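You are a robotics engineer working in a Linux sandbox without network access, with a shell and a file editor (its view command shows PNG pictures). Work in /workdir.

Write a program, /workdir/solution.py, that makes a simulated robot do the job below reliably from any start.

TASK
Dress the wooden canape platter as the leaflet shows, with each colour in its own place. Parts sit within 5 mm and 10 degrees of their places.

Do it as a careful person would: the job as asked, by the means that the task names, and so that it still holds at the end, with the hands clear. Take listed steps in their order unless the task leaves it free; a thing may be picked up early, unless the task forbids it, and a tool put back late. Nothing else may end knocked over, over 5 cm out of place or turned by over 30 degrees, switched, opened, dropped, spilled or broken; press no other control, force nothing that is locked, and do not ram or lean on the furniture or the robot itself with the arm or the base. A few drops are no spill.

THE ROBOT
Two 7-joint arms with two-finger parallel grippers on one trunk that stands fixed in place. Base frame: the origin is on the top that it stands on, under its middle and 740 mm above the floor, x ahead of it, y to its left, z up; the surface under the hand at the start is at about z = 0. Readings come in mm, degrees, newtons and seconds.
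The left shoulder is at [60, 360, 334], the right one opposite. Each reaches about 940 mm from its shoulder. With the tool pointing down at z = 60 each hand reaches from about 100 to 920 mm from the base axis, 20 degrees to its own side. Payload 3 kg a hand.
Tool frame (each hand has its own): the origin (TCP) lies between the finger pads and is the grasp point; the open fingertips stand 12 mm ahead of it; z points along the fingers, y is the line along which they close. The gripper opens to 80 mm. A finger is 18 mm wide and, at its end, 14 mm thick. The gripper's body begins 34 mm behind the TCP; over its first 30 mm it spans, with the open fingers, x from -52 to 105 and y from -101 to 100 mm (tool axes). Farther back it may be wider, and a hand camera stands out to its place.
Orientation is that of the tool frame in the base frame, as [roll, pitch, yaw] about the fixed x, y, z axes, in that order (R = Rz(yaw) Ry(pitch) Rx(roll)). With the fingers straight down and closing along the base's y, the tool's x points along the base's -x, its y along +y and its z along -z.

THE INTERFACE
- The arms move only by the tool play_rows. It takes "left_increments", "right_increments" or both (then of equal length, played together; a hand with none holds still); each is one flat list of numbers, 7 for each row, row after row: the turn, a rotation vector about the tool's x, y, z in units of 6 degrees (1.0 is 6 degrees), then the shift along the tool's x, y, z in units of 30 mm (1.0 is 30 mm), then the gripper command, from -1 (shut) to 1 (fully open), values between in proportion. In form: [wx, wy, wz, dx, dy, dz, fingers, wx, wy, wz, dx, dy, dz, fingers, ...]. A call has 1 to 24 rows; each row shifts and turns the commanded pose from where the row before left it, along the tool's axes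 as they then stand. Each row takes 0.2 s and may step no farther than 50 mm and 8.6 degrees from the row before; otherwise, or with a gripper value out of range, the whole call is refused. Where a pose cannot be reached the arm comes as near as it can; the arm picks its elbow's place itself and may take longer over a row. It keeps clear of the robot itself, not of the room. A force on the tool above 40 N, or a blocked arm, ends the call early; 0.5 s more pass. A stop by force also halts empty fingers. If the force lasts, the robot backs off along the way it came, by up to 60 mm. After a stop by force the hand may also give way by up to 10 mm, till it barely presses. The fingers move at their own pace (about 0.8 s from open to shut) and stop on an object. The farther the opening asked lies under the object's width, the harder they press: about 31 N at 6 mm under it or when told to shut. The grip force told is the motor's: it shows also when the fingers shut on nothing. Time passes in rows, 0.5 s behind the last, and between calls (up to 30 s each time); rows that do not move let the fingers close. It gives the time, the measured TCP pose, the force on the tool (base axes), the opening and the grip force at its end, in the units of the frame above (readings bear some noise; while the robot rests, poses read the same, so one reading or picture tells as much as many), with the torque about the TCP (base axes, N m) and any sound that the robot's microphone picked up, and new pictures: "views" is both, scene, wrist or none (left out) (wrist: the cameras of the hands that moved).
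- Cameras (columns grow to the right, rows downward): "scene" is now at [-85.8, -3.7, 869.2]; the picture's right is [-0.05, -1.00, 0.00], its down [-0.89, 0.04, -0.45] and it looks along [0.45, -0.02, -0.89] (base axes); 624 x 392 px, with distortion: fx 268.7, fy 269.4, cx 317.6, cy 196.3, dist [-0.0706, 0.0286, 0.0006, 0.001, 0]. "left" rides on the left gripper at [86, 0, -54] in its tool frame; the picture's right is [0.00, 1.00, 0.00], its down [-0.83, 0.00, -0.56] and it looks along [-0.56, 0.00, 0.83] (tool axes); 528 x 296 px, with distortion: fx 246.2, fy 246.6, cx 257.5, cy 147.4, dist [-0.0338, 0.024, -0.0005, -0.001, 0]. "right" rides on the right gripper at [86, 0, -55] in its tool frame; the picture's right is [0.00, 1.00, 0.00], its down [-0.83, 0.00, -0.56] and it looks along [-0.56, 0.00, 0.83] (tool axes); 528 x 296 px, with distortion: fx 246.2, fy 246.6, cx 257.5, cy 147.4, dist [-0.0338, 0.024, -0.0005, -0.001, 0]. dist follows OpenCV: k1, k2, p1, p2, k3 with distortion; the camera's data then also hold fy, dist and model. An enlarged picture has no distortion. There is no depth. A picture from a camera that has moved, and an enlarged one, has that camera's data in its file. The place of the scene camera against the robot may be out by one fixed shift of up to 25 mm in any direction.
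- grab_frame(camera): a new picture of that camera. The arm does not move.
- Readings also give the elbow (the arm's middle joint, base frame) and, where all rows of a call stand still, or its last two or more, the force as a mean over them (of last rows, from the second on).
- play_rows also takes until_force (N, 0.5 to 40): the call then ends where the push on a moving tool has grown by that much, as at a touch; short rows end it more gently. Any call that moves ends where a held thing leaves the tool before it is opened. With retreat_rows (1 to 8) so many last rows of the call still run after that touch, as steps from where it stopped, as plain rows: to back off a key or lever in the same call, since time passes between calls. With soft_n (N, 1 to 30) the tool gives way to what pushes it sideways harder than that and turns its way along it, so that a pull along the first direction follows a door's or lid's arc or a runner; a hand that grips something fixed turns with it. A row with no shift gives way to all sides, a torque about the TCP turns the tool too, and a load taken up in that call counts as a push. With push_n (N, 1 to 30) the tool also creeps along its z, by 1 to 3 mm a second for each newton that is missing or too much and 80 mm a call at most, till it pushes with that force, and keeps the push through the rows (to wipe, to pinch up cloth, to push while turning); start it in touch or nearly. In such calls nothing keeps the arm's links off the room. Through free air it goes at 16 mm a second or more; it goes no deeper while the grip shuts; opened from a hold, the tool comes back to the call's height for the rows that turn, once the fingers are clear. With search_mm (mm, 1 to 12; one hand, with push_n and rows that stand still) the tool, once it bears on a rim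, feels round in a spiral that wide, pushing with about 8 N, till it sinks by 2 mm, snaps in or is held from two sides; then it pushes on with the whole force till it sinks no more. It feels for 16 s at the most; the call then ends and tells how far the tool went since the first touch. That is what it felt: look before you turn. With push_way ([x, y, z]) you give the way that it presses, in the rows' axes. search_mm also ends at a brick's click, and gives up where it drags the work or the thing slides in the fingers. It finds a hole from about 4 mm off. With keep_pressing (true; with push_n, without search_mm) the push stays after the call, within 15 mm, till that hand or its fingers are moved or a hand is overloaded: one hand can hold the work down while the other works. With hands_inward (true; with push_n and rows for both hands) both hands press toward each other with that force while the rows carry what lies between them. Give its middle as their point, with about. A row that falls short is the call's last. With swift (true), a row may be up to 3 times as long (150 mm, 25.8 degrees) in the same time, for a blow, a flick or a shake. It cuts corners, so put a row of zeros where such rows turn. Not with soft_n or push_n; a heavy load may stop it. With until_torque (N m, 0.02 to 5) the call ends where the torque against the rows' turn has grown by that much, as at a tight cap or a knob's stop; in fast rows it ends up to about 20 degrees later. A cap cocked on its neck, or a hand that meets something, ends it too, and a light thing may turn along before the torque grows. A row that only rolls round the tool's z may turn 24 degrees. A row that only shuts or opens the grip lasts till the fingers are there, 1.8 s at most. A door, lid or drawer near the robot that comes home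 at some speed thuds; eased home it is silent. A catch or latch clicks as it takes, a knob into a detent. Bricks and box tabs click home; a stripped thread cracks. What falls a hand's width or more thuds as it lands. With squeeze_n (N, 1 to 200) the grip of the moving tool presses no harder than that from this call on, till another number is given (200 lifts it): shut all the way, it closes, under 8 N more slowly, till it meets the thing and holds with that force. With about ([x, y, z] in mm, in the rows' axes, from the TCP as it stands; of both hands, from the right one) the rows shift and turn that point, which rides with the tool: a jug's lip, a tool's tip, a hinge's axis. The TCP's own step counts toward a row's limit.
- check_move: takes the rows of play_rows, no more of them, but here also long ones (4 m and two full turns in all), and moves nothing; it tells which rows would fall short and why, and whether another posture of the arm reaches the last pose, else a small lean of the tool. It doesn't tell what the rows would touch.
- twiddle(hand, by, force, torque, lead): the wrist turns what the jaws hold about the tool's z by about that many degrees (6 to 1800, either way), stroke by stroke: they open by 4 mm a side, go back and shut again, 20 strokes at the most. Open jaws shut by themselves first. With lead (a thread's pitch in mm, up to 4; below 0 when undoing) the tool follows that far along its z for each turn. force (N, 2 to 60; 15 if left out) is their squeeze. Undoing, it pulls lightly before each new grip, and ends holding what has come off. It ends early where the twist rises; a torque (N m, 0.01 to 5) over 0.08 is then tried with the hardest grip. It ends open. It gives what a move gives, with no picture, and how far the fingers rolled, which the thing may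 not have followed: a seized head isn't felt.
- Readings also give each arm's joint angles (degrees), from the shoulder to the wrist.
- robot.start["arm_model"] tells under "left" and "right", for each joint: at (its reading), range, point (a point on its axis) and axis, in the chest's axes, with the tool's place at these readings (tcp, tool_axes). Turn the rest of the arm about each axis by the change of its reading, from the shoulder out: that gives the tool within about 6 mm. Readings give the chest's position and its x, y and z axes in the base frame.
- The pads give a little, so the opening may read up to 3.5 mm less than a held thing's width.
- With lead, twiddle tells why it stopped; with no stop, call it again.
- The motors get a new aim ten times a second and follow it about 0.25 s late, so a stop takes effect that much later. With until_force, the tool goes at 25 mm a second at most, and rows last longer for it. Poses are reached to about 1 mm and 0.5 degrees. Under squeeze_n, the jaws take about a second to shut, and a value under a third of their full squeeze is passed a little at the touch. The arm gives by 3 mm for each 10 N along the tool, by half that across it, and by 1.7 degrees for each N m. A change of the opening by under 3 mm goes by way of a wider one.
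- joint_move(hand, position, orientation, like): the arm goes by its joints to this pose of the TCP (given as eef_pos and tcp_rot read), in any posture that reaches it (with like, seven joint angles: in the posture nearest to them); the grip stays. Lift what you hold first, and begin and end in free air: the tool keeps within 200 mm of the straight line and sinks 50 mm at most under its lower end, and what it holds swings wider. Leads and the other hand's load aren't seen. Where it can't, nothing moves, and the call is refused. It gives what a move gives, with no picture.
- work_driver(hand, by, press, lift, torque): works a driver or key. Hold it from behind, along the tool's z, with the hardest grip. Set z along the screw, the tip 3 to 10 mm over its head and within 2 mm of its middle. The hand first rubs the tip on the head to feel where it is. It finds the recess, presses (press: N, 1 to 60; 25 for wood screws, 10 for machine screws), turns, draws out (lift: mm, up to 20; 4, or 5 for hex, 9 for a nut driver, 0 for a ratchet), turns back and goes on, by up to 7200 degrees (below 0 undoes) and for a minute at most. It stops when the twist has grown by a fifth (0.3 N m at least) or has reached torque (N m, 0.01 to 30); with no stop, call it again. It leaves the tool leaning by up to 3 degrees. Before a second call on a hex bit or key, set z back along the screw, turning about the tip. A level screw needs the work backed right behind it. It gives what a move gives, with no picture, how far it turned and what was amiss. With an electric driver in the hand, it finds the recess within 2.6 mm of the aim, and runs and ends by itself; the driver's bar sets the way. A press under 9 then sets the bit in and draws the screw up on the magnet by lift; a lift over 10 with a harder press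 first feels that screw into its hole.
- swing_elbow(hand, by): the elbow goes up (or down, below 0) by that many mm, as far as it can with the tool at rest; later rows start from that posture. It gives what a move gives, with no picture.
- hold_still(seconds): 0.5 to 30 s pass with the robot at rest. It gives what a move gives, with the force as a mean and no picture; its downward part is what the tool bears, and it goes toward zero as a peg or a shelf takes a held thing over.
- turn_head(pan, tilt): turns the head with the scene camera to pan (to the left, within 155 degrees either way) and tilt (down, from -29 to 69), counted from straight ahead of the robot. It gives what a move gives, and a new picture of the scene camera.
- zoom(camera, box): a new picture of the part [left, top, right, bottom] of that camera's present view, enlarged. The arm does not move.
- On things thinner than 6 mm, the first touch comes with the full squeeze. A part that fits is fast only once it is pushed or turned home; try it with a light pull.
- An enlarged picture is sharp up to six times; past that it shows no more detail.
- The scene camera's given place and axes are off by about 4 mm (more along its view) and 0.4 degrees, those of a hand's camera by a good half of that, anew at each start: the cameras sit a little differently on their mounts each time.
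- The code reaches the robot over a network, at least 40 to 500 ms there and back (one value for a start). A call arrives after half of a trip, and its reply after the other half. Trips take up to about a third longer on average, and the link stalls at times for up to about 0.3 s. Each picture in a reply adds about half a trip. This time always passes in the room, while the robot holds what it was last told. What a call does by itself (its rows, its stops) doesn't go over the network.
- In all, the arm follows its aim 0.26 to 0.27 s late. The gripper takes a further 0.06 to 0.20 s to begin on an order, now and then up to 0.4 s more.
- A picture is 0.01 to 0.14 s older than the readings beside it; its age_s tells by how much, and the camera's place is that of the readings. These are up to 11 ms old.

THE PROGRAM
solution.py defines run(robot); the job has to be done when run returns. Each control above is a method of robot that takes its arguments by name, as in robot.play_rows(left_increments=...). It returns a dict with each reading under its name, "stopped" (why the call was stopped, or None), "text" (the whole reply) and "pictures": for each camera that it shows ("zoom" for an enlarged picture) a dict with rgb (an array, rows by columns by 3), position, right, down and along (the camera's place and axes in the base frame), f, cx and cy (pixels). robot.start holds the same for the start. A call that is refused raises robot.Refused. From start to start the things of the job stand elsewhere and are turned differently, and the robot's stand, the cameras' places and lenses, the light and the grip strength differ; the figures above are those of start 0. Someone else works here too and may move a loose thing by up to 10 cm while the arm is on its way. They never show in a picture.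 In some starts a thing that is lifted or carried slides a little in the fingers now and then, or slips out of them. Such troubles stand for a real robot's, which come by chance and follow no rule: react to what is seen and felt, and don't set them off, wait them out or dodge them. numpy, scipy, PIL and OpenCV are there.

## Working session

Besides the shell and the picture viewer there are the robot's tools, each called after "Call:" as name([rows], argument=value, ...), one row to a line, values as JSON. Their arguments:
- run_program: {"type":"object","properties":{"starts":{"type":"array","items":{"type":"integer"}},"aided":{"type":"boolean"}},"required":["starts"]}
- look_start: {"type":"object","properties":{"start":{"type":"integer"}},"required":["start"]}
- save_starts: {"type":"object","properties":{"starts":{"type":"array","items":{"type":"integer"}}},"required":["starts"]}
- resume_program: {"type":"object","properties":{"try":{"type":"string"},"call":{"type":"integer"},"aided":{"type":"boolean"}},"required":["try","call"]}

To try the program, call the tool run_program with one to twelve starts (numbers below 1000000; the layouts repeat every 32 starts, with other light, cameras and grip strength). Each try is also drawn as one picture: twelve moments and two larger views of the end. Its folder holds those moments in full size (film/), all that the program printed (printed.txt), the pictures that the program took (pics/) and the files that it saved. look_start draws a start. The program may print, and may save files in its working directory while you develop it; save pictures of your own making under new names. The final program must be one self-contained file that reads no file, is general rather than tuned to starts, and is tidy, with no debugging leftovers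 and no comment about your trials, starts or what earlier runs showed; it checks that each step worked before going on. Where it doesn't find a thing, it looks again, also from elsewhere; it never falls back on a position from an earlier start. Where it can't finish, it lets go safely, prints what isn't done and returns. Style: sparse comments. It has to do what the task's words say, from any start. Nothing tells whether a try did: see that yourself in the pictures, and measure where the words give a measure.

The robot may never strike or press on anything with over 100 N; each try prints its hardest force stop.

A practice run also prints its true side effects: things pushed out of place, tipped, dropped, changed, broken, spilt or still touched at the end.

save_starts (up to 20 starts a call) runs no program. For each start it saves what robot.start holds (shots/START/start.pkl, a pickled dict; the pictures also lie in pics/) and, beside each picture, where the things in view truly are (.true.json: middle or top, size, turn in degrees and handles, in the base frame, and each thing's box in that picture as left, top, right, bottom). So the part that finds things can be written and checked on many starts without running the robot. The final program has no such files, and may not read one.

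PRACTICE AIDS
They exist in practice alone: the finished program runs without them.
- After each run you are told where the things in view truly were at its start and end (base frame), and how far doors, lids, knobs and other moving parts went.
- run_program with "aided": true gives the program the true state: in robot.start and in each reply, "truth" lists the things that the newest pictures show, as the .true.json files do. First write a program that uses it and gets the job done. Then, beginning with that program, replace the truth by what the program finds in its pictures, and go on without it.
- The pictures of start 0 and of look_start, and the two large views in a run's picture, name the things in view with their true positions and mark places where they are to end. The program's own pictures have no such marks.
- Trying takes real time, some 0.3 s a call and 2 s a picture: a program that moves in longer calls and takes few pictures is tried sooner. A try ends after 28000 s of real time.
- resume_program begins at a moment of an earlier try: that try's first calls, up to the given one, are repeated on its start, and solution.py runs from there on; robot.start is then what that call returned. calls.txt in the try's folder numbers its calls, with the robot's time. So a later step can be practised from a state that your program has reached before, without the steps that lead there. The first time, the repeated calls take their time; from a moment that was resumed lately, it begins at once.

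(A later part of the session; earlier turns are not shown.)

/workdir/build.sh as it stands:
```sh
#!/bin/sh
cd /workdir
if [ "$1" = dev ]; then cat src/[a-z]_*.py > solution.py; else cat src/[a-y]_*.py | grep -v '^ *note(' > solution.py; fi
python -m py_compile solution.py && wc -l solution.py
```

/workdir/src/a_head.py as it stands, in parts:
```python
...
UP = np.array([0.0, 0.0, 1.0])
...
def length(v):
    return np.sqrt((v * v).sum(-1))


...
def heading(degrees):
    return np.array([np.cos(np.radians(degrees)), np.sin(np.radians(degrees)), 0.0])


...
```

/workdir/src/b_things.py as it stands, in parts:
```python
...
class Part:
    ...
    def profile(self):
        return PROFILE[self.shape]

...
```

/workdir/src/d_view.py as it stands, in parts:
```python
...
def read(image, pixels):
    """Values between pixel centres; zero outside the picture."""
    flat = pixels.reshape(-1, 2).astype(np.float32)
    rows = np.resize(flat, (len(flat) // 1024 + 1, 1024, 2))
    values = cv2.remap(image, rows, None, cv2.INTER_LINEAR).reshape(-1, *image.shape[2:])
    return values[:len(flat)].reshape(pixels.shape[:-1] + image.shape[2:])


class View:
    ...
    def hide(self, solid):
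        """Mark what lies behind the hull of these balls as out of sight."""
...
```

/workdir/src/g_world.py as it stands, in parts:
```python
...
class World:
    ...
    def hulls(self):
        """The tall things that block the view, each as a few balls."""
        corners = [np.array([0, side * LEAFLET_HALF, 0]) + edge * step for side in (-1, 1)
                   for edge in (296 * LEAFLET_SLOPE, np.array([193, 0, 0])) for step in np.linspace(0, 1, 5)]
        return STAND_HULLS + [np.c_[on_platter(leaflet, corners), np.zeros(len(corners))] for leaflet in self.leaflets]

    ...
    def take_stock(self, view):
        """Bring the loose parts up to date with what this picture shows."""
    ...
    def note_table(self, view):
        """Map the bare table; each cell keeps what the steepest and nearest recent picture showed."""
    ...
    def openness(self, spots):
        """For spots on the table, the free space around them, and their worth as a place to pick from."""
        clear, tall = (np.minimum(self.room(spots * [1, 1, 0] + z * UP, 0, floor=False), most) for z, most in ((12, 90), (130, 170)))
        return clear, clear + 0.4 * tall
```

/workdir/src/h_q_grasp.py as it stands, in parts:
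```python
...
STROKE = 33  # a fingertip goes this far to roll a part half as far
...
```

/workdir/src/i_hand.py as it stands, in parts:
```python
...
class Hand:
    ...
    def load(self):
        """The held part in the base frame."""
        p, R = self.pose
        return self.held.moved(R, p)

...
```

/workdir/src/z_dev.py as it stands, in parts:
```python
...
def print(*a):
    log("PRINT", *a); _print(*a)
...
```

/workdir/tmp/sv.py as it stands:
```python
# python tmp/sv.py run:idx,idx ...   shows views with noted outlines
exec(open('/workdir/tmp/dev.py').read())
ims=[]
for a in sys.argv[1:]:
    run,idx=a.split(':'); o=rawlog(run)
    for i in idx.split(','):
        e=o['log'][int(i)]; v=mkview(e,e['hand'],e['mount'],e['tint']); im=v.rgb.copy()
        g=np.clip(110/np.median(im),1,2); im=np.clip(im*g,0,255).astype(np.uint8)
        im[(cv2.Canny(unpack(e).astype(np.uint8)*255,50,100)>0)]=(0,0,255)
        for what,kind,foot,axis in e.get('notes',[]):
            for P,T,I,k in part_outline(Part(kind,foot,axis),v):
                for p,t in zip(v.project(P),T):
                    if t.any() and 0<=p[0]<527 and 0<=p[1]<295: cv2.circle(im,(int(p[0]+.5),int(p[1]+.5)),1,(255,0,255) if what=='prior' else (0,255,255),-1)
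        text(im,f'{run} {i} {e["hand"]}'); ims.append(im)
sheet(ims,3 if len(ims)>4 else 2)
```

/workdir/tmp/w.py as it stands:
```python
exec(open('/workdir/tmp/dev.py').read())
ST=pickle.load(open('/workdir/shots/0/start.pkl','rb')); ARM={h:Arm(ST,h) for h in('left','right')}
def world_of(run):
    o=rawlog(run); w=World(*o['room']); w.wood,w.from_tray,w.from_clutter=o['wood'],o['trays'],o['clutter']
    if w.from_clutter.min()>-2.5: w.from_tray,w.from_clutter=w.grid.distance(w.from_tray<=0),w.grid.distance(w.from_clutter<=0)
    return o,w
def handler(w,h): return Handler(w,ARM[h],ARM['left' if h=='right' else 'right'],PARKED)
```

```bash
cd /workdir && cat src/g_world.py src/h_plan.py
```

```text
# ---------------------------------------------------------------- what stands in the way

TRAY_FLOOR, TRAY, CLUTTER = 4, 12, 42  # the heights of a tray's floor and rim, and of whatever else stands about
STAND = [Block([-105, y - 105, -FAR], [45, y + 105, 140]) for y in (-360, 360)]
STAND += [Column(60, y, radius, top) for y in (-360, 360) for radius, top in ((99, 150), (75, 334))]
STAND += [Column(-25, 0, 78, 40), Block([-95, -32, -FAR], [62, 32, 120]), Block([-120, -45, -FAR], [0, 45, FAR])]
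STAND_HULLS = [balls([-100, 60], [y - 95, y + 95], [0, 60], 0) for y in (-360, 360)]
STAND_HULLS += [np.r_[balls([60], [y], [0], 76), balls([60], [y], [160, 260, 334], 66)] for y in (-360, 360)]
STAND_HULLS += [balls([-60], [0], np.arange(0, 900, 60), 36), balls([-60, 35], [0], [100], 30)]


class World:
    def __init__(self, back, right, leaflets, platter):
        self.back, self.right, self.leaflets, self.platter = back, right, leaflets, platter
        self.loose, self.blocked, self.tumbled = [], [], set()
        self.steps = [[Slot(kind, (x, y, z), rim) for x, kind in zip(COLUMNS, kinds)] for y, z, rim, kinds in STEPS]
        self.slots = sum(self.steps, [])
        self.grid = Grid((back - 900, right), (back, right + 1300), 4)
        self.wood = self.from_tray = self.from_clutter = np.zeros(self.grid.points.shape[:2], np.float32)
        self.doubt = np.full(self.wood.shape, FAR)

    def place(self, slot):
        return Part(slot.kind, on_platter(self.platter, slot.local), hidden_under=slot.rim)

    def stacks(self):
        """For each place on the platter, its uppermost filled slot and the slot that comes next; None where there is none."""
        for place in dict.fromkeys(slot.local[:2] for slot in self.slots):
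            stack = [None] + [slot for slot in self.slots if slot.local[:2] == place] + [None]
            count = sum(slot.filled for slot in stack[1:-1])
            yield stack[count], stack[count + 1]

    @property
    def placed(self):
        return [self.place(slot) for slot in self.slots if slot.filled]

    def lacking(self):
        """The kinds of which fewer parts are known than are still needed."""
        needed = [slot.kind for slot in self.slots if not slot.filled]
        return {kind for kind in needed if needed.count(kind) > sum(part.kind == kind for part in self.loose)}

    def screens(self):
        return STAND + [leaflet_block(leaflet) for leaflet in self.leaflets]

    def hulls(self):
        """The tall things that block the view, each as a few balls."""
        corners = [np.array([0, side * LEAFLET_HALF, 0]) + edge * step for side in (-1, 1)
                   for edge in (296 * LEAFLET_SLOPE, np.array([193, 0, 0])) for step in np.linspace(0, 1, 5)]
        return STAND_HULLS + [np.c_[on_platter(leaflet, corners), np.zeros(len(corners))] for leaflet in self.leaflets]

    def ground(self, point):
        """The height of the platter, tray or table at a point."""
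        if platter_blocks(self.platter)[0].distance(point * [1, 1, 0]) < -5:
            return DECK
        return TRAY_FLOOR if self.grid.look_up(self.from_tray, point) < 0 else 0

    def floor(self, point):
        """The height at which a part's foot would stand there."""
        for top, upcoming in self.stacks():
            if top and upcoming and length((self.place(top).foot - point)[:2]) < 18:
                return upcoming.local[2]
        return min(self.ground(point) + 0.5, DECK - 2)

    def fit_platter(self, views):
        """The platter's place near the one last known, and how well it fits; a cone stands in for the hole that it fills."""
        cones = [slot for slot in self.steps[-1] if slot.filled]
        holes = [slot.local[0] for slot in self.steps[-1] if not slot.filled]

        def outline(platter, view):
            parts = [replace(self.place(slot), foot=on_platter(platter, slot.local)) for slot in cones]
            return platter_outline(platter, view, holes) + [part_outline(part, view)[0] for part in parts]

        views = [view.without(self.loose + [part for part in self.placed if part.shape != "cone"]) for view in views]
        platter, shares = fit_outline(views, outline, self.platter, [5, 5, 2], [6, 3, 2])
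        return platter, shares.min()

    def take_stock(self, view):
        """Bring the loose parts up to date with what this picture shows."""
        grid = Grid(np.maximum(view.position[:2] - 520, self.grid.low),
                    np.minimum(view.position[:2] + 520, self.grid.points[-1, -1, :2]), 2.5)
        whole, view = view, view.without(self.placed)
        found = [part for part in find_parts(view, grid, self.floor, self.tumbled) if part.seen_from < SHARP
                 and all(piece.distance(part.middle) > -part.width / 2 for piece in STAND)
                 and all(leaflet_block(leaflet).distance(part.middle) > 0 for leaflet in self.leaflets)]
        for old in [part for part in self.loose if part.shape == "cup" and part.lying]:  # its outline hides which end is open
            found = [new.reversed() if new.kind == old.kind and new.lying and new.axis @ old.axis < 0 else new for new in found]
        for old in list(self.loose):
            near = length(old.middle - view.position) < max(1.2 * old.seen_from, 380)
            twins = [new for new in found if same_part(view, old, new)]
            in_sight = view.sees(old.balls()[:, None, :3] + (6 if twins else 20) * ring(6)).all()
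            if near and (in_sight or any(new.score > 0.7 for new in twins)):
                self.loose.remove(old)
            else:
                found = [new for new in found if new not in twins]
        self.loose += found
        if self.placed and (lost := self.lacking() - {"tart"}):
            for part in find_parts(whole, grid, self.floor, self.tumbled, lost):
                known = [other for other in self.loose + self.placed if other.kind == part.kind]
                if part.score > 0.6 and part.seen_from < 400 and all(other.distance(part.middle) > 12 for other in known):
                    self.loose.append(part)
        self.note_table(view)

    def note_table(self, view):
        """Map the bare table; each cell keeps what the steepest and nearest recent picture showed."""
        view, cells = view.without(self.loose + self.placed), self.grid.points
        doubt = 0.02 * length(cells - view.position) + 30 * length((cells - view.position)[..., :2]) / view.position[2]
        better = view.sees(cells) & (doubt < self.doubt)
        self.wood = np.where(better, view.at(np.maximum(view.like("table"), view.like("shaded table")), cells), self.wood)
        under = np.zeros_like(better)
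        for part in self.loose:
            near = length(cells - part.middle) < 90
            under[near] |= part.distance(cells[near] + part.middle[2] * UP) < 6
        self.doubt = np.where(under, FAR, np.where(better, doubt, self.doubt + 0.3))
        covered = (self.wood < 0.5) & ~under & (platter_blocks(self.platter)[0].distance(cells) > 8)
        known, trays = self.doubt < FAR, np.zeros_like(covered)
        for yaw in range(0, 90, 5):
            square = lattice(*[np.arange(-64, 65, 2)] * 2, [0]) @ turn("z", yaw)
            bare, taken = (self.grid.mean(known & mask, square) for mask in (~covered, covered))
            trays |= self.grid.mean((bare < 0.012) & (taken > 0.35) & (self.grid.mean(known | under, square) > 0.7), square) > 1e-4
        trays &= covered | under | ~known
        clutter = ndimage.binary_opening(covered & ~trays, np.ones((3, 3)))
        self.from_tray, self.from_clutter = self.grid.distance(trays), self.grid.distance(clutter)

    def from_low(self, points, plan, height):
        return outside(np.stack([self.grid.look_up(plan, points), points[..., 2] - height], -1))

    def room(self, centres, radii, among=None, floor=True):
        """How far each ball is from the nearest thing; those marked among may go down into trays and clutter."""
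        x, y, z = np.moveaxis(centres, -1, 0)
        nearest = np.minimum(np.minimum(z if floor else FAR, self.back - x), y - self.right)
        other_job = Block([self.back - 600, self.leaflets[1][1] - 140, -FAR], [FAR, FAR, 150])
        for thing in self.screens() + [other_job]:
            nearest = np.minimum(nearest, thing.distance(centres))
        down = z - radii < 150
        if down.any():
            points = centres[down]
            gaps = np.minimum(self.from_low(points, self.from_tray, TRAY), self.from_low(points, self.from_clutter, CLUTTER))
            if among is not None:
                gaps[np.broadcast_to(among, down.shape)[down]] = FAR
            for thing in platter_blocks(self.platter):
                gaps = np.minimum(gaps, thing.distance(points))
            sizes = np.broadcast_to(radii, down.shape)[down]
            for part in self.loose + self.placed:
                near = length(points - part.middle) - sizes < 80
                if near.any():
                    gaps[near] = np.minimum(gaps[near], part.distance(points[near]))
            nearest[down] = np.minimum(nearest[down], gaps)
        return nearest - radii

    def openness(self, spots):
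        """For spots on the table, the free space around them, and their worth as a place to pick from."""
        clear, tall = (np.minimum(self.room(spots * [1, 1, 0] + z * UP, 0, floor=False), most) for z, most in ((12, 90), (130, 170)))
        return clear, clear + 0.4 * tall


# ---------------------------------------------------------------- planning one arm's moves

class Planner:
    """Postures and ways for one arm, while the other stands still in the posture idle."""

    def __init__(self, world, arm, other, idle):
        self.world, self.arm, self.random = world, arm, np.random.default_rng()
        (p,), (R,) = other.pose(idle)
        self.idle = np.r_[other.body(idle)[0], [p + R @ [20, 0, -70]]], np.r_[other.radii, 130]

    def hand_room(self, p, R, opening, held=None, among=False):
        """The hand's least clearance at each pose; among lets the fingers down into trays and clutter."""
        local = np.vstack([PALM + [0, 0, 0, 1.5], fingers(opening)] + ([held.balls()] if held else []))
        among = (np.arange(len(local)) >= len(PALM)) & among
        return self.world.room(carried(local[:, :3], p, R), local[:, 3], among).min(1)

    def arm_room(self, q):
        """The links' least clearance, and the hand's from the robot, less a margin."""
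        body, (p, R) = self.arm.body(q), self.arm.pose(q)
        coarse = np.vstack([PALM[26:], balls([0], [-45, 45], [-8], 22)])
        hand = carried(coarse[:, :3], p, R)
        centres, radii = np.concatenate([body, hand], 1), np.r_[self.arm.radii, coarse[:, 3]]
        apart = length(centres[:, :, None] - self.idle[0]) - radii[:, None] - self.idle[1]
        rooms = [self.world.room(body[:, 4:], self.arm.radii[4:]).min(1), apart.min((1, 2)) - 20,
                 self.arm.own_room(body, hand, coarse[:, 3])]
        return np.min(rooms, 0) - 10

    def strain(self, q):
        """How awkward each posture is; infinite at a joint's limit."""
        spare = np.minimum(q - self.arm.low - [35, 45, 20, 12, 0, 25, 0], self.arm.high - [35, 0, 20, 0, 0, 0, 0] - q)
        twist = ((q[:, [0, 2, 4]] / [130, 100, 100]) ** 2).sum(1)
        return np.where(spare.min(1) > 4, 2 * np.exp(-spare / 10).sum(1) + twist, np.inf)

    def postures(self, p, R, near, tries=3, rise=0):
        """The best posture for each tool pose and its cost; it must be able to rise from there."""
        count, arm = len(p), self.arm
        seeds = self.random.normal([0, 15, 0, 120, 0, 55, 0], [50, 35, 60, 15, 60, 25, 0], (tries, count, 7))
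        seeds[0] = [0, 15, 0, 120, 0, 55, 0]
        bearing = np.degrees(np.arctan2(p[:, 1] - arm.points[0, 1], p[:, 0] - arm.points[0, 0]))
        seeds[..., 0] += np.sign(arm.axes[0, 2]) * bearing - seeds[..., 2] * 0.6
        seeds, p, R = seeds.reshape(-1, 7), np.tile(p, (tries, 1)), np.tile(R, (tries, 1, 1))
        left = arm.pose(seeds)[1].transpose(0, 2, 1) @ R
        roll = np.degrees(np.arctan2(left[:, 1, 0] - left[:, 0, 1], left[:, 0, 0] + left[:, 1, 1]))
        middle = (arm.low[6] + arm.high[6]) / 2
        seeds[:, 6] = (np.sign(arm.axes[6] @ arm.tool[:, 2]) * roll - middle + 180) % 360 - 180 + middle
        q, reached = arm.solve(p, R, np.clip(seeds, arm.low + 5, arm.high - 5), rounds=22, ease=0.25)
        cost = np.where(reached, self.strain(q) + length(q - near) / 150, np.inf)
        for lift in {0, rise}:
            good = np.isfinite(cost)
            if good.any():
                there, reached = arm.solve(p[good] + lift * UP, R[good], q[good], rounds=4)
                room = self.arm_room(there)
                usable = reached & (room > 0) & np.isfinite(self.strain(there)) & (np.abs(there - q[good]).max(1) < 30)
                cost[good] += np.where(usable, np.exp(-room / 15), np.inf)
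        best = cost.reshape(tries, count).argmin(0) * count + np.arange(count)
        return q[best], cost[best]

    def way(self, start, goal, opening, held):
        """Postures that lead from start to goal in straight joint moves, or None."""
        def room(q):
            return np.minimum(self.arm_room(q) + 8, self.hand_room(*self.arm.pose(q), opening, held))

        def free(q):
            needed = np.minimum(at_ends[0] - 2 + length(q - start) / 3, at_ends[1] - 2 + length(q - goal) / 3)
            return room(q) >= np.minimum(needed, 25)

        def passable(a, b):
            return free(np.linspace(a, b, int(length(b - a) / 2.5) + 2)).all()

        ends = np.array([start, goal])
        at_ends = room(ends)
        if passable(start, goal):
            return [goal]
        both = np.vstack([ends, ends, ends, ends, ends.mean(0), ends.mean(0)])
        p, R = self.arm.pose(both)
        raised = self.arm.solve(p + np.array([40, 40, 100, 100, 200, 200, 350, 350, 80, 200])[:, None] * UP, R, both, 10)[0]
        for spread in (15, 35, 60):
            blend = self.random.random((80, 1))
            extra = raised[2] * blend + raised[3] * (1 - blend) + self.random.normal(0, spread, (80, 7))
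            nodes = np.clip(np.vstack([raised, PARKED, extra]), self.arm.low + 4, self.arm.high - 4)
            nodes = np.vstack([ends, nodes[free(nodes) & np.isfinite(self.strain(nodes))]])
            spans, known = length(nodes[:, None] - nodes) + 20, set()
            for _ in range(120):
                total, before = dijkstra(spans, indices=0, return_predecessors=True)
                if np.isinf(total[1]):
                    break
                chain = [1]
                while chain[-1]:
                    chain.append(before[chain[-1]])
                for a, b in zip(chain, chain[1:]):
                    if (a, b) not in known and not passable(nodes[a], nodes[b]):
                        spans[a, b] = spans[b, a] = 0
                        break
                    known.add((a, b))
                else:
                    return list(nodes[chain[-2::-1]])
        return None

    def looks(self, target, distance, mount, near, tries, wanted=None, right=np.zeros(3)):
        """Postures, best first, in which the camera has the target in sight.

        It is better to have more of wanted in view, and the picture's right side toward right.
        """
        frames, costs = [], []
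        for lean in (0, 15, 30, 45):
            for bearing in self.random.uniform(0, 60) + np.arange(0, 360, 60 if lean else 360):
                for roll in range(0, 360, 30):
                    frames.append(Rotation.from_rotvec(heading(bearing) * lean, degrees=True).as_matrix() @ turn("z", roll) @ DOWN)
                    costs.append((lean / 22) ** 2)
        frames = np.array(frames)
        costs = costs - 15 * frames[:, :, 0] @ right
        eyes = target - frames @ unit(np.array([0, -0.12, 1])) * distance
        R = frames @ mount[1].T
        p = eyes - R @ mount[0]
        rays = target + (eyes - target)[:, None] * np.linspace(0.04, 0.9, 20)[:, None]
        hidden = np.any([screen.distance(rays).min(1) < min(screen.distance(target), 5) for screen in self.world.screens()], 0)
        keep = np.flatnonzero(~hidden & (self.hand_room(p, R, 80) > 20))
        if not len(keep):
            return []
        q, cost = self.postures(p[keep], R[keep], near, tries)
        shade = length(rays[keep, :, None] - self.arm.body(q)[:, None]) - self.arm.radii
        idle = length(rays[keep, :, None] - self.idle[0]) - self.idle[1]
        cost += costs[keep] + np.where(np.minimum(shade.min((1, 2)), idle.min((1, 2))) > 10, 0, np.inf)
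        if wanted is not None:
            x, y, z = np.einsum("nki,nij->jnk", wanted - eyes[keep, None], frames[keep])
            covered = ((np.abs(x) < z) & (y > -0.57 * z) & (y < 0.3 * z) & (x * x + y * y + z * z < SHARP ** 2)).sum(1)
            cost -= 8 * covered / max(covered.max(), 1)
        return [(cost[k], q[k]) for k in np.argsort(cost)[:4] if np.isfinite(cost[k])]
```

```bash
cd /workdir && python tmp/sv.py 043_start170:5,6,8,10 043_start190:6,7,9,11,17 && ls -la tmp/g.png; cat tmp/t10.py; cat tmp/dev.py | head -60
```

```text
-rw-r--r-- 1 agent agent 1829529 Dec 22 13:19 tmp/g.png
exec(open('/workdir/tmp/w.py').read())
run=sys.argv[1]
o,w=world_of(run)
im=np.stack([(w.from_clutter<0)*255,(w.from_tray<0)*255,w.wood*120],-1).astype(np.uint8)[::-1,::-1]
im=cv2.resize(im,None,fx=3,fy=3,interpolation=cv2.INTER_NEAREST)
for a in sys.argv[2:]:
    x,y=map(float,a.split(',')); c=((np.array([x,y])-w.grid.low)/4); cv2.circle(im,(int((w.wood.shape[1]-c[1])*3),int((w.wood.shape[0]-c[0])*3)),5,(255,255,255),2)
cv2.imwrite('/workdir/tmp/g.png',im[...,::-1])
import glob, pickle, sys, time, json
exec(compile(''.join(open(_f).read() for _f in sorted(glob.glob('/workdir/src/[a-y]_*.py'))),'/workdir/solution.py','exec'))
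from PIL import Image
np.set_printoptions(precision=2,suppress=True,linewidth=200)
def toolof(r,h): return (np.array(r[h+'_eef_pos']),Rotation.from_euler('xyz',r[h+'_tcp_rot'],degrees=True).as_matrix())
def mkview(e,h,mount=None,tint=None):
    r=e['r']; tool=toolof(r,h)
    if 'rgb' not in e['pic']: e['pic']['rgb']=np.array(Image.open(e['file']).convert('RGB'))
    if mount is None: mount=camera_mount(e['pic'],tool,r[h+'_opening'])
    v=View(e['pic'],tool,r[h+'_opening'],mount,tint); v.rgb=e['pic']['rgb']; v.mount=mount; return v
def sheet(ims,cols,name='/workdir/tmp/g.png'):
    h=max(i.shape[0] for i in ims); w=max(i.shape[1] for i in ims); W=np.zeros((h*((len(ims)+cols-1)//cols),w*cols,3),np.uint8)
    for k,i in enumerate(ims): W[h*(k//cols):h*(k//cols)+i.shape[0],w*(k%cols):w*(k%cols)+i.shape[1]]=i if i.ndim==3 else i[...,None]
    Image.fromarray(W).save(name)
def dots(im,v,pieces,sc=1,col=(0,255,255),off=(0,0)):
    for P,T,I,k in pieces:
        for p,t in zip(v.project(P),T):
            if t.any() and abs(p).max()<5000: cv2.circle(im,(int((p[0]+.5-off[0])*sc),int((p[1]+.5-off[1])*sc)),1,col,-1)
def text(im,s,at=(3,12),col=(0,255,255)): cv2.putText(im,str(s),(int(at[0]),int(at[1])),cv2.FONT_HERSHEY_SIMPLEX,0.4,col,1)
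KIND={'tart shell':'tart','beetroot cup':'beetroot','cucumber cup':'cucumber','mozzarella pearl':'mozzarella','cherry tomato':'tomato','salmon cone':'salmon','avocado cone':'avocado'}
def rawlog(run):
    o=pickle.load(open(f'/workdir/runs/{run}/out.pkl','rb'))
    fs=sorted([f for f in glob.glob(f'/workdir/runs/{run}/pics/*.png') if 'zoom' not in f],key=lambda f:int(f.split('/')[-1].split('_')[0]))
    for e,f in zip(o['log'][::-1],fs[::-1]): e['file']=f
    return o
def load(run,only=None):
    o=rawlog(run); V=[]
    for e in (o['log'] if only is None else [o['log'][i] for i in only if i<len(o['log'])]):
        v=mkview(e,e['hand'],e['mount'],e['tint']); v.open=unpack(e); v.truth=e['truth'] or []; v.e=e; V.append(v)
    w=World(*o['room'])
    return o,V,w
def alltruth(V):
    T={}
    for v in V:
        for t in v.truth: T[t['name'],tuple(t['centre'])]=t
    return list(T.values())
def crop(v,c,half=60,size=150):
    p=v.project(np.array(c,float)); r=half*246/length(v.position-c); sc=size/(2*r)
    M=np.array([[sc,0,(0.5-(p[0]-r))*sc-.5],[0,sc,(0.5-(p[1]-r))*sc-.5]]); 
    return cv2.warpAffine(v.rgb,M,(size,size),flags=cv2.INTER_CUBIC),sc,(p[0]-r,p[1]-r)
def truepart(t):
    k=KIND[t['name']]; c=np.array(t['centre'],float); ax=UP.copy()
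    if SHAPE[k]=='cone' and t['tilt']>20: ax=np.sin(np.radians(t['tilt']))*heading(t['yaw'])+np.cos(np.radians(t['tilt']))*UP
    p=Part(k,c,ax); p.foot=c-ax*p.profile[-1,0]/2; return p
def hullmask(v,p,lo=-1,hi=100,shrink=0):
    pr=p.profile; hs=np.unique(np.clip(np.r_[pr[:,0],lo,hi],max(lo,pr[0,0]),min(hi,pr[-1,0]))); rs=np.interp(hs,*pr.T)
    P=np.vstack([ring(24)*r+h*UP for h,r in zip(hs,rs)])@swing(UP,p.axis).T+p.foot
    m=np.zeros(v.open.shape,np.uint8)
    if ((P-v.position)@v.axes[:,2]).min()>30: cv2.fillConvexPoly(m,cv2.convexHull((v.project(P)*8).round().astype(np.int32)),1,shift=3)
    if shrink>0: m=cv2.erode(m,np.ones((2*shrink+1,)*2,np.uint8))
    if shrink<0: m=cv2.dilate(m,np.ones((-2*shrink+1,)*2,np.uint8))
    return (m>0)&(v.open>0)
def note(*a): pass
def unpack(e): return (e['open'] if e['open'].ndim==2 else np.unpackbits(e['open']).reshape(296,528)).astype(np.float32)
```

View /workdir/tmp/g.png

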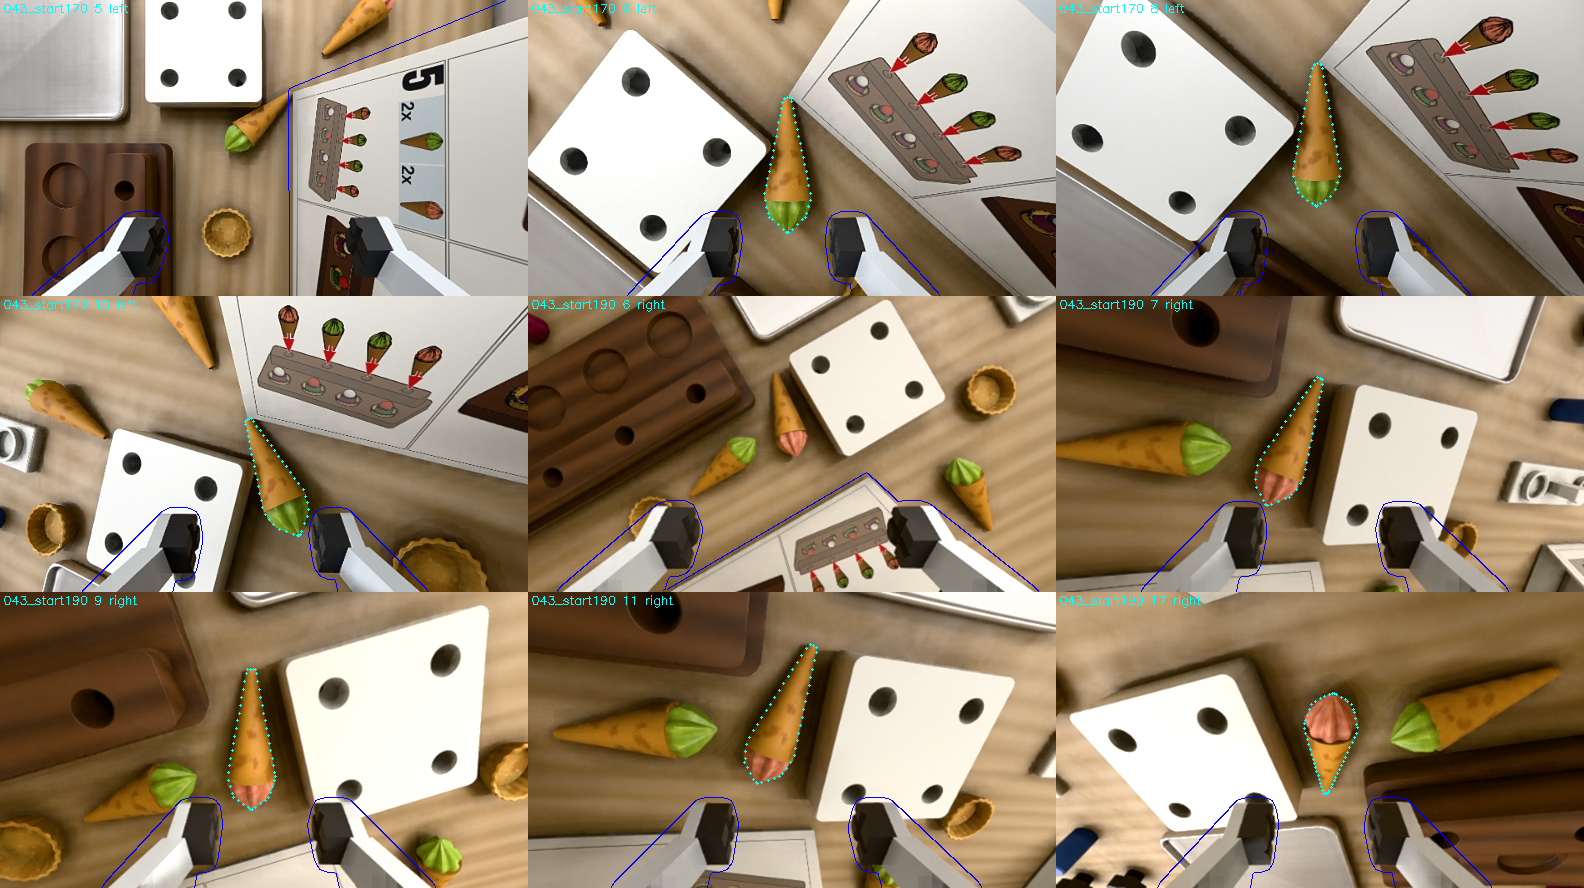

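```bash
cd /workdir && cat tmp/w.py; cat > tmp/t50.py <<'E'
exec(open('/workdir/tmp/w.py').read())
o,V,w=load('043_start170',range(0,11))
from types import SimpleNamespace
st=pickle.load(open(sorted(glob.glob('/workdir/shots/*/start.pkl'))[0],'rb'))
for k,v in enumerate(V):
    if k<4:
        for s in w.hulls(): v.hide(s)
        w.note_table(v)
    elif k in (4,5,7,9):
        w.take_stock(v)
        part=min(w.loose,key=lambda p:length(p.middle-[547,180,12]))
        height=62; radius=np.interp(height,*part.profile.T); top=part.foot+height*part.axis+radius*UP
        w2=copy(w); w2.loose=[p for p in w.loose if p is not part]
        for b in np.array([-97,97])+np.degrees(np.arctan2(part.axis[1],part.axis[0])):
            way=heading(b); print(k,round(b),w2.openness(np.array([top,top+way*STROKE/2])),radius)
E
python tmp/t50.py
```

```text
exec(open('/workdir/tmp/dev.py').read())
ST=pickle.load(open('/workdir/shots/0/start.pkl','rb')); ARM={h:Arm(ST,h) for h in('left','right')}
def world_of(run):
    o=rawlog(run); w=World(*o['room']); w.wood,w.from_tray,w.from_clutter=o['wood'],o['trays'],o['clutter']
    if w.from_clutter.min()>-2.5: w.from_tray,w.from_clutter=w.grid.distance(w.from_tray<=0),w.grid.distance(w.from_clutter<=0)
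    return o,w
def handler(w,h): return Handler(w,ARM[h],ARM['left' if h=='right' else 'right'],PARKED)
4 -235 (array([26.5 , 12.88]), array([63.26, 48.45])) 14.629850746268657
4 -41 (array([26.5 , 30.62]), array([63.26, 65.49])) 14.629850746268657
5 -235 (array([32.75, 19.25]), array([70.31, 55.28])) 14.629850746268657
5 -41 (array([32.75, 33.  ]), array([70.31, 67.3 ])) 14.629850746268657
7 -235 (array([32.38, 18.75]), array([69.88, 54.74])) 14.629850746268657
7 -41 (array([32.38, 33.25]), array([69.88, 67.63])) 14.629850746268657
9 -235 (array([32.5, 19. ]), array([70.02, 55.01])) 14.629850746268657
9 -41 (array([32.5 , 33.62]), array([70.02, 68.14])) 14.629850746268657
```

```bash
cd /workdir && grep -n -i "avocado" runs/033_start330/log.txt | cut -c1-190 | head -50; grep -n "rather\|rolled\|do not get" runs/033_start330/log.txt runs/033_start350/log.txt | cut -c1-160; ls runs | grep -E "start(10|42|74|106|138|170|330)$"
```

```text
15:[36s v5]   stock avocado [546.  180.9  11.3] tilt 80.9 yaw -138.1 1.00 405
16:[36s v5]   stock avocado [548.3 383.4  11.3] tilt 82.6 yaw 71.3 1.00 448
145:[879s v72] plan avocado left [546.6 180.7  11.2] (np.float64(28.5), False, array([ 34.,  33., -88.]), 39)
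146:[910s v73] hover avocado left [547.4 180.6  11.5] tilt 78.1 yaw -138.3 score 0.98  
149:[921s v73] PRINT the fingers do not get down to the avocado
152:[945s v74] plan avocado left [546.8 181.   11.5] (np.float64(29.0), False, array([ 16.,  18., -97.]), 39)
153:[975s v75] hover avocado left [547.4 180.4  11.3] tilt 78.9 yaw -138.5 score 0.98  
156:[986s v75] PRINT the fingers do not get down to the avocado
157:[1020s v76] plan avocado left [549.1 382.5  11. ] (np.float64(6.6), True, array([-23., -18., -96.]), 51)
158:[1035s v77] hover avocado left [549.3 382.4  11.2] tilt 79.7 yaw 70.1 score 0.91  
161:[1054s v78] held avocado left [429.8  42.3 131.6] tilt 0.1 yaw -36.1 score 0.50  | shift(tool) [-0.3  0.2 -0.3] prior tilt 0.0 yaw 167.2  open 26.4 s0 0.50
163:[1066s v79] placed avocado left [429.6  43.9  67. ] tilt 0.0 yaw 94.0 score 0.52  | off [-0.2  1.   0. ]
166:[1093s v80] plan avocado left [546.6 180.3  11.2] (np.float64(46.8), False, array([ 27.,  32., -91.]), 49)
167:[1123s v81] hover avocado left [547.9 180.6  11.5] tilt 78.0 yaw -137.9 score 0.87  
170:[1135s v81] PRINT the fingers do not get down to the avocado
173:[1161s v82] plan avocado left [546.8 180.7  11.3] (np.float64(58.7), False, array([ 15.,   1., -99.]), 65)
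174:[1190s v83] hover avocado left [546.7 180.1  11.3] tilt 79.1 yaw -139.0 score 0.73  
179:[1248s v84] plan avocado left [232.1 -79.8  11.6] (np.float64(3.7), True, array([-46., -13., -88.]), 55)
180:[1254s v85] hover avocado left [232.5 -80.1  11.5] tilt 78.6 yaw 18.4 score 0.98  
183:[1275s v86] held avocado left [429.8 -29.4 131.2] tilt 0.2 yaw -157.3 score 0.89  | shift(tool) [0.4 0.  0.2] prior tilt 0.3 yaw -133.0  open 29.8 s0 0.89
185:[1288s v87] placed avocado left [430.5 -29.8  66.9] tilt 0.0 yaw -143.0 score 0.76  | off [ 0.7 -0.7 -0.1]
199:[1355s v92] placed avocado right [429.8  44.1  67. ] tilt 0.0 yaw 83.5 score 0.81  | off [ 0.1  1.2 -0. ]
200:[1355s v92] placed avocado right [429.9 -29.7  67. ] tilt 0.0 yaw -61.8 score 0.90  | off [ 0.1 -0.6  0. ]
runs/033_start330/log.txt:144:[879s v72] rather roll 28.5 None
runs/033_start330/log.txt:149:[921s v73] PRINT the fingers do not get down to the avocado
runs/033_start330/log.txt:151:[945s v74] rather roll 29.0 None
runs/033_start330/log.txt:156:[986s v75] PRINT the fingers do not get down to the avocado
runs/033_start330/log.txt:165:[1093s v80] rather roll 46.8 None
runs/033_start330/log.txt:170:[1135s v81] PRINT the fingers do not get down to the avocado
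runs/033_start330/log.txt:172:[1161s v82] rather roll 58.7 None
runs/033_start350/log.txt:135:[881s v65] rather roll 86.4 [ -7.9 -32.    0. ]
runs/033_start350/log.txt:140:[934s v66] rolled [ -7.2 -32.    0.4] [0.5, -0.7, 0.7]
runs/033_start350/log.txt:142:[970s v67] rather roll 40.4 [-13.2 -30.2   0. ]
runs/033_start350/log.txt:147:[1023s v68] rolled [-12.5 -30.6  -1.2] [0.4, 0.2, -0.5]
runs/033_start350/log.txt:173:[1286s v81] rather roll 37.8 None
015_start10
016_start10
021_start10
026_start106
027_start106
030_start106
031_start170
032_start170
033_start330
034_start330
043_start170
```

```bash
cd /workdir && cat src/a_head.py src/b_things.py src/c_arm.py
```

```text
"""Dress the canape platter as its leaflet shows. Units: mm, degrees, newtons; base frame."""
from contextlib import suppress
from copy import copy
from dataclasses import dataclass, field, replace

import cv2
import numpy as np
from scipy import ndimage
from scipy.sparse.csgraph import dijkstra
from scipy.spatial.transform import Rotation

UP = np.array([0.0, 0.0, 1.0])
DOWN = np.diag([-1.0, 1.0, -1.0])
FAR = 1e4


def turn(axis, degrees):
    return Rotation.from_euler(axis, degrees, degrees=True).as_matrix()


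def length(v):
    return np.sqrt((v * v).sum(-1))


def unit(v):
    return v / np.maximum(length(v), 1e-9)[..., None]


def heading(degrees):
    return np.array([np.cos(np.radians(degrees)), np.sin(np.radians(degrees)), 0.0])


def angle(a, b):
    return np.degrees(np.arccos(np.clip(a @ b, -1, 1)))


def swing(a, b):
    """The shortest turn that takes the direction a to b."""
    axis = np.cross(a, b if abs(a @ b) < 1 - 1e-10 else [0.6, 0.8, 0])
    return Rotation.from_rotvec(unit(axis) * angle(a, b), degrees=True).as_matrix()


def ring(count):
    angles = np.arange(count) * 2 * np.pi / count
    return np.stack([np.cos(angles), np.sin(angles), 0 * angles], 1)


def lattice(*axes):
    return np.stack(np.meshgrid(*axes, indexing="ij"), -1).reshape(-1, len(axes)).astype(float)


def balls(xs, ys, zs, radius):
    centres = lattice(xs, ys, zs)
    return np.c_[centres, np.full(len(centres), radius)]


def carried(points, p, R):
    """Where points of the tool lie at each of its poses."""
    return np.einsum("nij,kj->nki", R, points) + p[:, None]


def ramp(value, low, high):
    return np.clip((value - low) / (high - low), 0, 1)


def outside(excess):
    """Signed distance to a box, from the excess over each of its pairs of faces."""
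    return length(np.maximum(excess, 0)) + np.minimum(excess.max(-1), 0)


# ---------------------------------------------------------------- the things

SHAPE = {"tart": "tart", "beetroot": "cup", "cucumber": "cup", "mozzarella": "ball", "tomato": "ball",
         "salmon": "cone", "avocado": "cone"}

# Rows of (height, radius) from foot to top.
PROFILE = {
    "tart": np.array([(0, 19.1), (14.5, 24.6)]),
    "cup": np.array([(0, 14.4), (21, 14.4)]),
    "ball": np.array([(10.5 - 11.3 * np.cos(a), 11.3 * np.sin(a)) for a in np.linspace(0.42, 3.0, 8)]),
    "cone": np.array([(0, 2.6), (67, 15.6), (80, 12), (90, 1)]),
}

# The platter's own frame: x along it, y toward its ridge.
COLUMNS = (-108, -36, 36, 108)
RECESS, HOLE, DECK, RIDGE = -30, 44, 20, 48

# The leaflet's steps in their order: the row, the height of the parts' feet and of the rim
# that they sit in, and what goes in each column.
STEPS = [(RECESS, 15, 20, ("tart", "tart", "tart", "tart")),
         (RECESS, 19, 30, ("beetroot", "cucumber", "beetroot", "cucumber")),
         (RECESS, 36, 40, ("mozzarella", "tomato", "mozzarella", "tomato")),
         (HOLE, 22, 49, ("salmon", "avocado", "avocado", "salmon"))]


def on_platter(platter, local):
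    return np.asarray(local, float) @ turn("z", platter[2]).T + [platter[0], platter[1], 0]


@dataclass(eq=False)
class Part:
    kind: str
    foot: np.ndarray
    axis: np.ndarray = field(default_factory=UP.copy)
    hidden_under: float = -FAR
    score: float = 0.0
    seen_from: float = FAR

    @property
    def shape(self):
        return SHAPE[self.kind]

    @property
    def profile(self):
        return PROFILE[self.shape]

    @property
    def middle(self):
        return self.foot + self.axis * self.profile[-1, 0] / 2

    @property
    def width(self):
        return 2 * self.profile[:, 1].max()

    @property
    def lying(self):
        return self.axis[2] < 0.8

    @property
    def rolls(self):
        return self.shape == "ball" or abs(self.axis[2]) < 0.8

    @property
    def bottom(self):
        heights, radii = self.profile.T
        return (self.foot[2] + heights * self.axis[2] - radii * length(self.axis[:2])).min()

    def moved(self, R, shift):
        return Part(self.kind, R @ self.foot + shift, R @ self.axis)

    def reversed(self):
        return replace(self, foot=2 * self.middle - self.foot, axis=-self.axis)

    def distance(self, points):
        heights, radii = self.profile.T
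        along = (points - self.foot) @ self.axis
        across = length(points - self.foot - along[..., None] * self.axis)
        ends = np.maximum(heights[0] - along, along - heights[-1])
        return outside(np.stack([across - np.interp(along, heights, radii), ends], -1))

    def balls(self):
        """The part's bulk as rows of (x, y, z, radius)."""
        if self.shape == "tart":
            local = np.c_[17 * ring(8) + [0, 0, 8], np.full(8, 8)]
        elif self.shape == "cone":
            local = np.array([(0, 0, h, 2.6 + 0.19 * h) for h in (3, 11, 21, 34, 50, 70)])
        else:
            local = np.array([(0, 0, 11, self.width / 2)])
        return np.c_[local[:, :3] @ swing(UP, self.axis).T + self.foot, local[:, 3]]


@dataclass(eq=False)
class Slot:
    kind: str
    local: tuple
    rim: float
    filled: bool = False


class Block:
    """The space between pairs of faces; the columns of axes are their normals."""

    def __init__(self, low, high, origin=(0, 0, 0), axes=np.eye(3)):
        self.low, self.high, self.origin, self.axes = np.array(low), np.array(high), np.array(origin), axes

    def distance(self, points):
        local = (points - self.origin) @ self.axes
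        return outside(np.maximum(self.low - local, local - self.high))


class Column:
    def __init__(self, x, y, radius, top):
        self.at, self.radius, self.top = np.array([x, y]), radius, top

    def distance(self, points):
        return outside(np.stack([length(points[..., :2] - self.at) - self.radius, points[..., 2] - self.top], -1))


LEAFLET_HALF, LEAFLET_SLOPE = 211, np.array([np.sin(np.radians(25)), 0, np.cos(np.radians(25))])


def leaflet_block(leaflet):
    """A leaflet with its supports; leaflet is (x, y, yaw) of the middle of its foot."""
    faces = np.stack([np.cross([0, 1, 0], LEAFLET_SLOPE), [0, 1, 0], UP], 1)
    return Block([0, -LEAFLET_HALF, -FAR], [FAR, LEAFLET_HALF, 270], [*leaflet[:2], 0], turn("z", leaflet[2]) @ faces)


def platter_blocks(platter):
    place = [*platter[:2], 0], turn("z", platter[2])
    return [Block([-150, -70, -FAR], [150, 70, DECK], *place), Block([-140, 26, -FAR], [140, 62, RIDGE], *place)]

# ---------------------------------------------------------------- the arm's shape and reach

# The gripper without its fingers, as balls (x, y, z, radius) in the tool frame.
PALM = np.vstack([
    balls([-10, 10], np.linspace(-91, 91, 13), [-45], 11),
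    balls([0], np.linspace(-80, 80, 7), [-62, -95], 27),
    balls([-20, 20], [-40, 0, 40], [-60], 13),
    balls([-43], [-10, 10], [-53, -75], 11),
    balls([91], [-5, 5], [-58], 14), balls([83], [0], [-65], 17), balls([55], [0], [-78], 12),
    balls([0], [-75, 75], [-128], 27),
    balls([0], [0], [-130, -165], 46),
])


def fingers(opening):
    one = np.vstack([balls([-5.5, 0, 5.5], [3.5, 11], [8.5, 2, -4], 3.6),
                     balls([-5.5, 5.5], [16], [-13], 5), balls([-6, 6], [21.5], [-21, -29], 5.5),
                     balls([-6, 6], [12], [-29], 5.5)])
    one[:, 1] += opening / 2
    return np.vstack([one, one * [1, -1, 1, 1]])


class Arm:
    """Kinematics of one arm for many postures at once; joint angles in degrees."""

    def __init__(self, start, name):
        model, chest = start["arm_model"][name], np.array(start["chest position"])
        self.name, self.at = name, np.array(model["at"])
        self.low, self.high = np.array(model["range"]).T
        self.points, self.axes = np.array(model["point"]) + chest, unit(np.array(model["axis"]))
        self.tcp, self.tool = np.array(model["tcp"]) + chest, np.array(model["tool_axes"]).T
        self.cross = np.array([np.cross(np.eye(3), a) for a in self.axes])
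        shoulder, _, upper, elbow, wrist, _, flange = self.points
        a, self.side = self.axes, np.sign(shoulder[1])
        fore, plate = a[4] * np.sign((wrist - elbow) @ a[4]), -self.side * a[5]
        links = [(1, shoulder + s * a[1], 62) for s in (-68, 0, 68)]
        links += [(2, shoulder + s * (upper - shoulder), 64) for s in (0.3, 0.55, 0.8)]
        links += [(3, elbow + s * a[3], 60) for s in (-55, 0, 55)]
        links += [(4, wrist - s * fore, 60) for s in (350, 300, 240, 180)]
        links += [(4, wrist - s * fore + t * plate, 50) for s, t in ((120, 65), (60, 80), (0, 80))]
        links += [(5, wrist, 56), (5, flange - 100 * self.tool[:, 2], 50), (5, flange - 145 * self.tool[:, 2], 48)]
        self.link = np.array([k for k, _, _ in links])
        self.centres = np.array([c for _, c, _ in links])
        self.radii = np.array([r for _, _, r in links], float)

    def chain(self, q):
        """Rotation and shift of every link, from where it lay at the model's reading."""
        angle = np.radians(np.atleast_2d(q) - self.at)[:, :, None, None]
        own = np.eye(3) + np.sin(angle) * self.cross + (1 - np.cos(angle)) * (self.cross @ self.cross)
        R, t = np.empty_like(own), np.empty(own.shape[:3])
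        last_R, last_t = np.eye(3), np.zeros(3)
        for k, point in enumerate(self.points):
            R[:, k] = last_R @ own[:, k]
            t[:, k] = last_t + last_R @ point - R[:, k] @ point
            last_R, last_t = R[:, k], t[:, k]
        return R, t

    def pose(self, q):
        R, t = self.chain(q)
        return R[:, 6] @ self.tcp + t[:, 6], R[:, 6] @ self.tool

    def body(self, q):
        R, t = self.chain(q)
        return np.einsum("nkij,kj->nki", R[:, self.link], self.centres) + t[:, self.link]

    def own_room(self, body, hand, radii):
        """How far the hand's balls and the wrist stay from the links above them."""
        def gap(centres, sizes, count):
            apart = length(centres[:, :, None] - body[:, None, :count]) - sizes[:, None] - self.radii[:count]
            return apart.min((1, 2))
        return np.minimum(gap(hand, radii, 13), gap(body[:, 13:], self.radii[13:], 6))

    def solve(self, p, R, q, rounds=30, ease=0.0):
        """Postures near q for the tool poses (p, R), and which of them reach theirs."""
        q = np.array(q, float)
        for i in range(rounds + 1):
            links, shifts = self.chain(q)
            tcp = links[:, 6] @ self.tcp + shifts[:, 6]
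            miss = Rotation.from_matrix(R @ (links[:, 6] @ self.tool).transpose(0, 2, 1)).as_rotvec()
            error = np.c_[(p - tcp) / 300, miss]
            if i == rounds:
                return q, np.abs(error).max(1) < 0.003
            axes = np.einsum("nkij,kj->nki", links, self.axes)
            points = np.einsum("nkij,kj->nki", links, self.points) + shifts
            J = np.concatenate([np.cross(axes, tcp[:, None] - points) / 300, axes], 2).transpose(0, 2, 1)
            push = np.exp((self.low - q) / 15) - np.exp((q - self.high) / 15)
            push = push * (ease if i < rounds - 5 else 0.0)
            wanted = (error - np.einsum("nij,nj->ni", J, push))[:, :, None]
            step = push + np.einsum("nij,ni->nj", J, np.linalg.solve(J @ J.transpose(0, 2, 1) + 1e-3 * np.eye(6), wanted)[:, :, 0])
            step *= np.minimum(1, 0.5 / np.maximum(np.abs(step).max(1, keepdims=True), 1e-9))
            q = np.clip(q + np.degrees(step), self.low, self.high)
```

```bash
cd /workdir && tail -qn1 runs/033_*/log.txt; tail -qn1 runs/043_*/log.txt; ls -l --time-style=full-iso runs/033_*/log.txt runs/043_*/log.txt | awk '{print $7,$9}'; ./build.sh dev
```

```text
[1372s v93] real 2956 cpu 477 MB 171
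[1103s v76] real 2355 cpu 370 MB 153
[4399s v488] real 6088 cpu 1858 MB 149
[1364s v92] real 3081 cpu 535 MB 138
[1930s v92] real 3904 cpu 1016 MB 173
[1020s v78] real 2029 cpu 307 MB 151
[1313s v87] real 3042 cpu 528 MB 138
[1364s v89] real 3042 cpu 524 MB 152
[1045s v82] real 2091 cpu 319 MB 139
[1524s v91] real 3215 cpu 618 MB 152
[1431s v87] real 2970 cpu 492 MB 149
[1353s v89] real 3033 cpu 553 MB 174
[80s v6] real 90 cpu 16 MB 151
[310s v17] real 347 cpu 99 MB 134
[168s v9] real 199 cpu 44 MB 134
[307s v17] real 355 cpu 104 MB 134
[134s v7] real 158 cpu 30 MB 154
10:06:42.590039041 runs/033_start321/log.txt
09:57:33.068905003 runs/033_start327/log.txt
10:59:47.901639805 runs/033_start329/log.txt
10:08:48.984929380 runs/033_start330/log.txt
10:23:23.294060193 runs/033_start334/log.txt
09:51:16.684965796 runs/033_start335/log.txt
10:08:30.796598918 runs/033_start336/log.txt
10:08:30.652215756 runs/033_start338/log.txt
09:52:39.148923814 runs/033_start341/log.txt
10:11:01.891396612 runs/033_start344/log.txt
10:07:17.176952781 runs/033_start350/log.txt
10:08:50.727002053 runs/033_start351/log.txt
13:13:46.455370858 runs/043_start135/log.txt
13:17:51.168864798 runs/043_start170/log.txt
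13:15:21.320645072 runs/043_start184/log.txt
13:18:00.554717828 runs/043_start190/log.txt
13:14:40.818564667 runs/043_start191/log.txt
1957 solution.py
```

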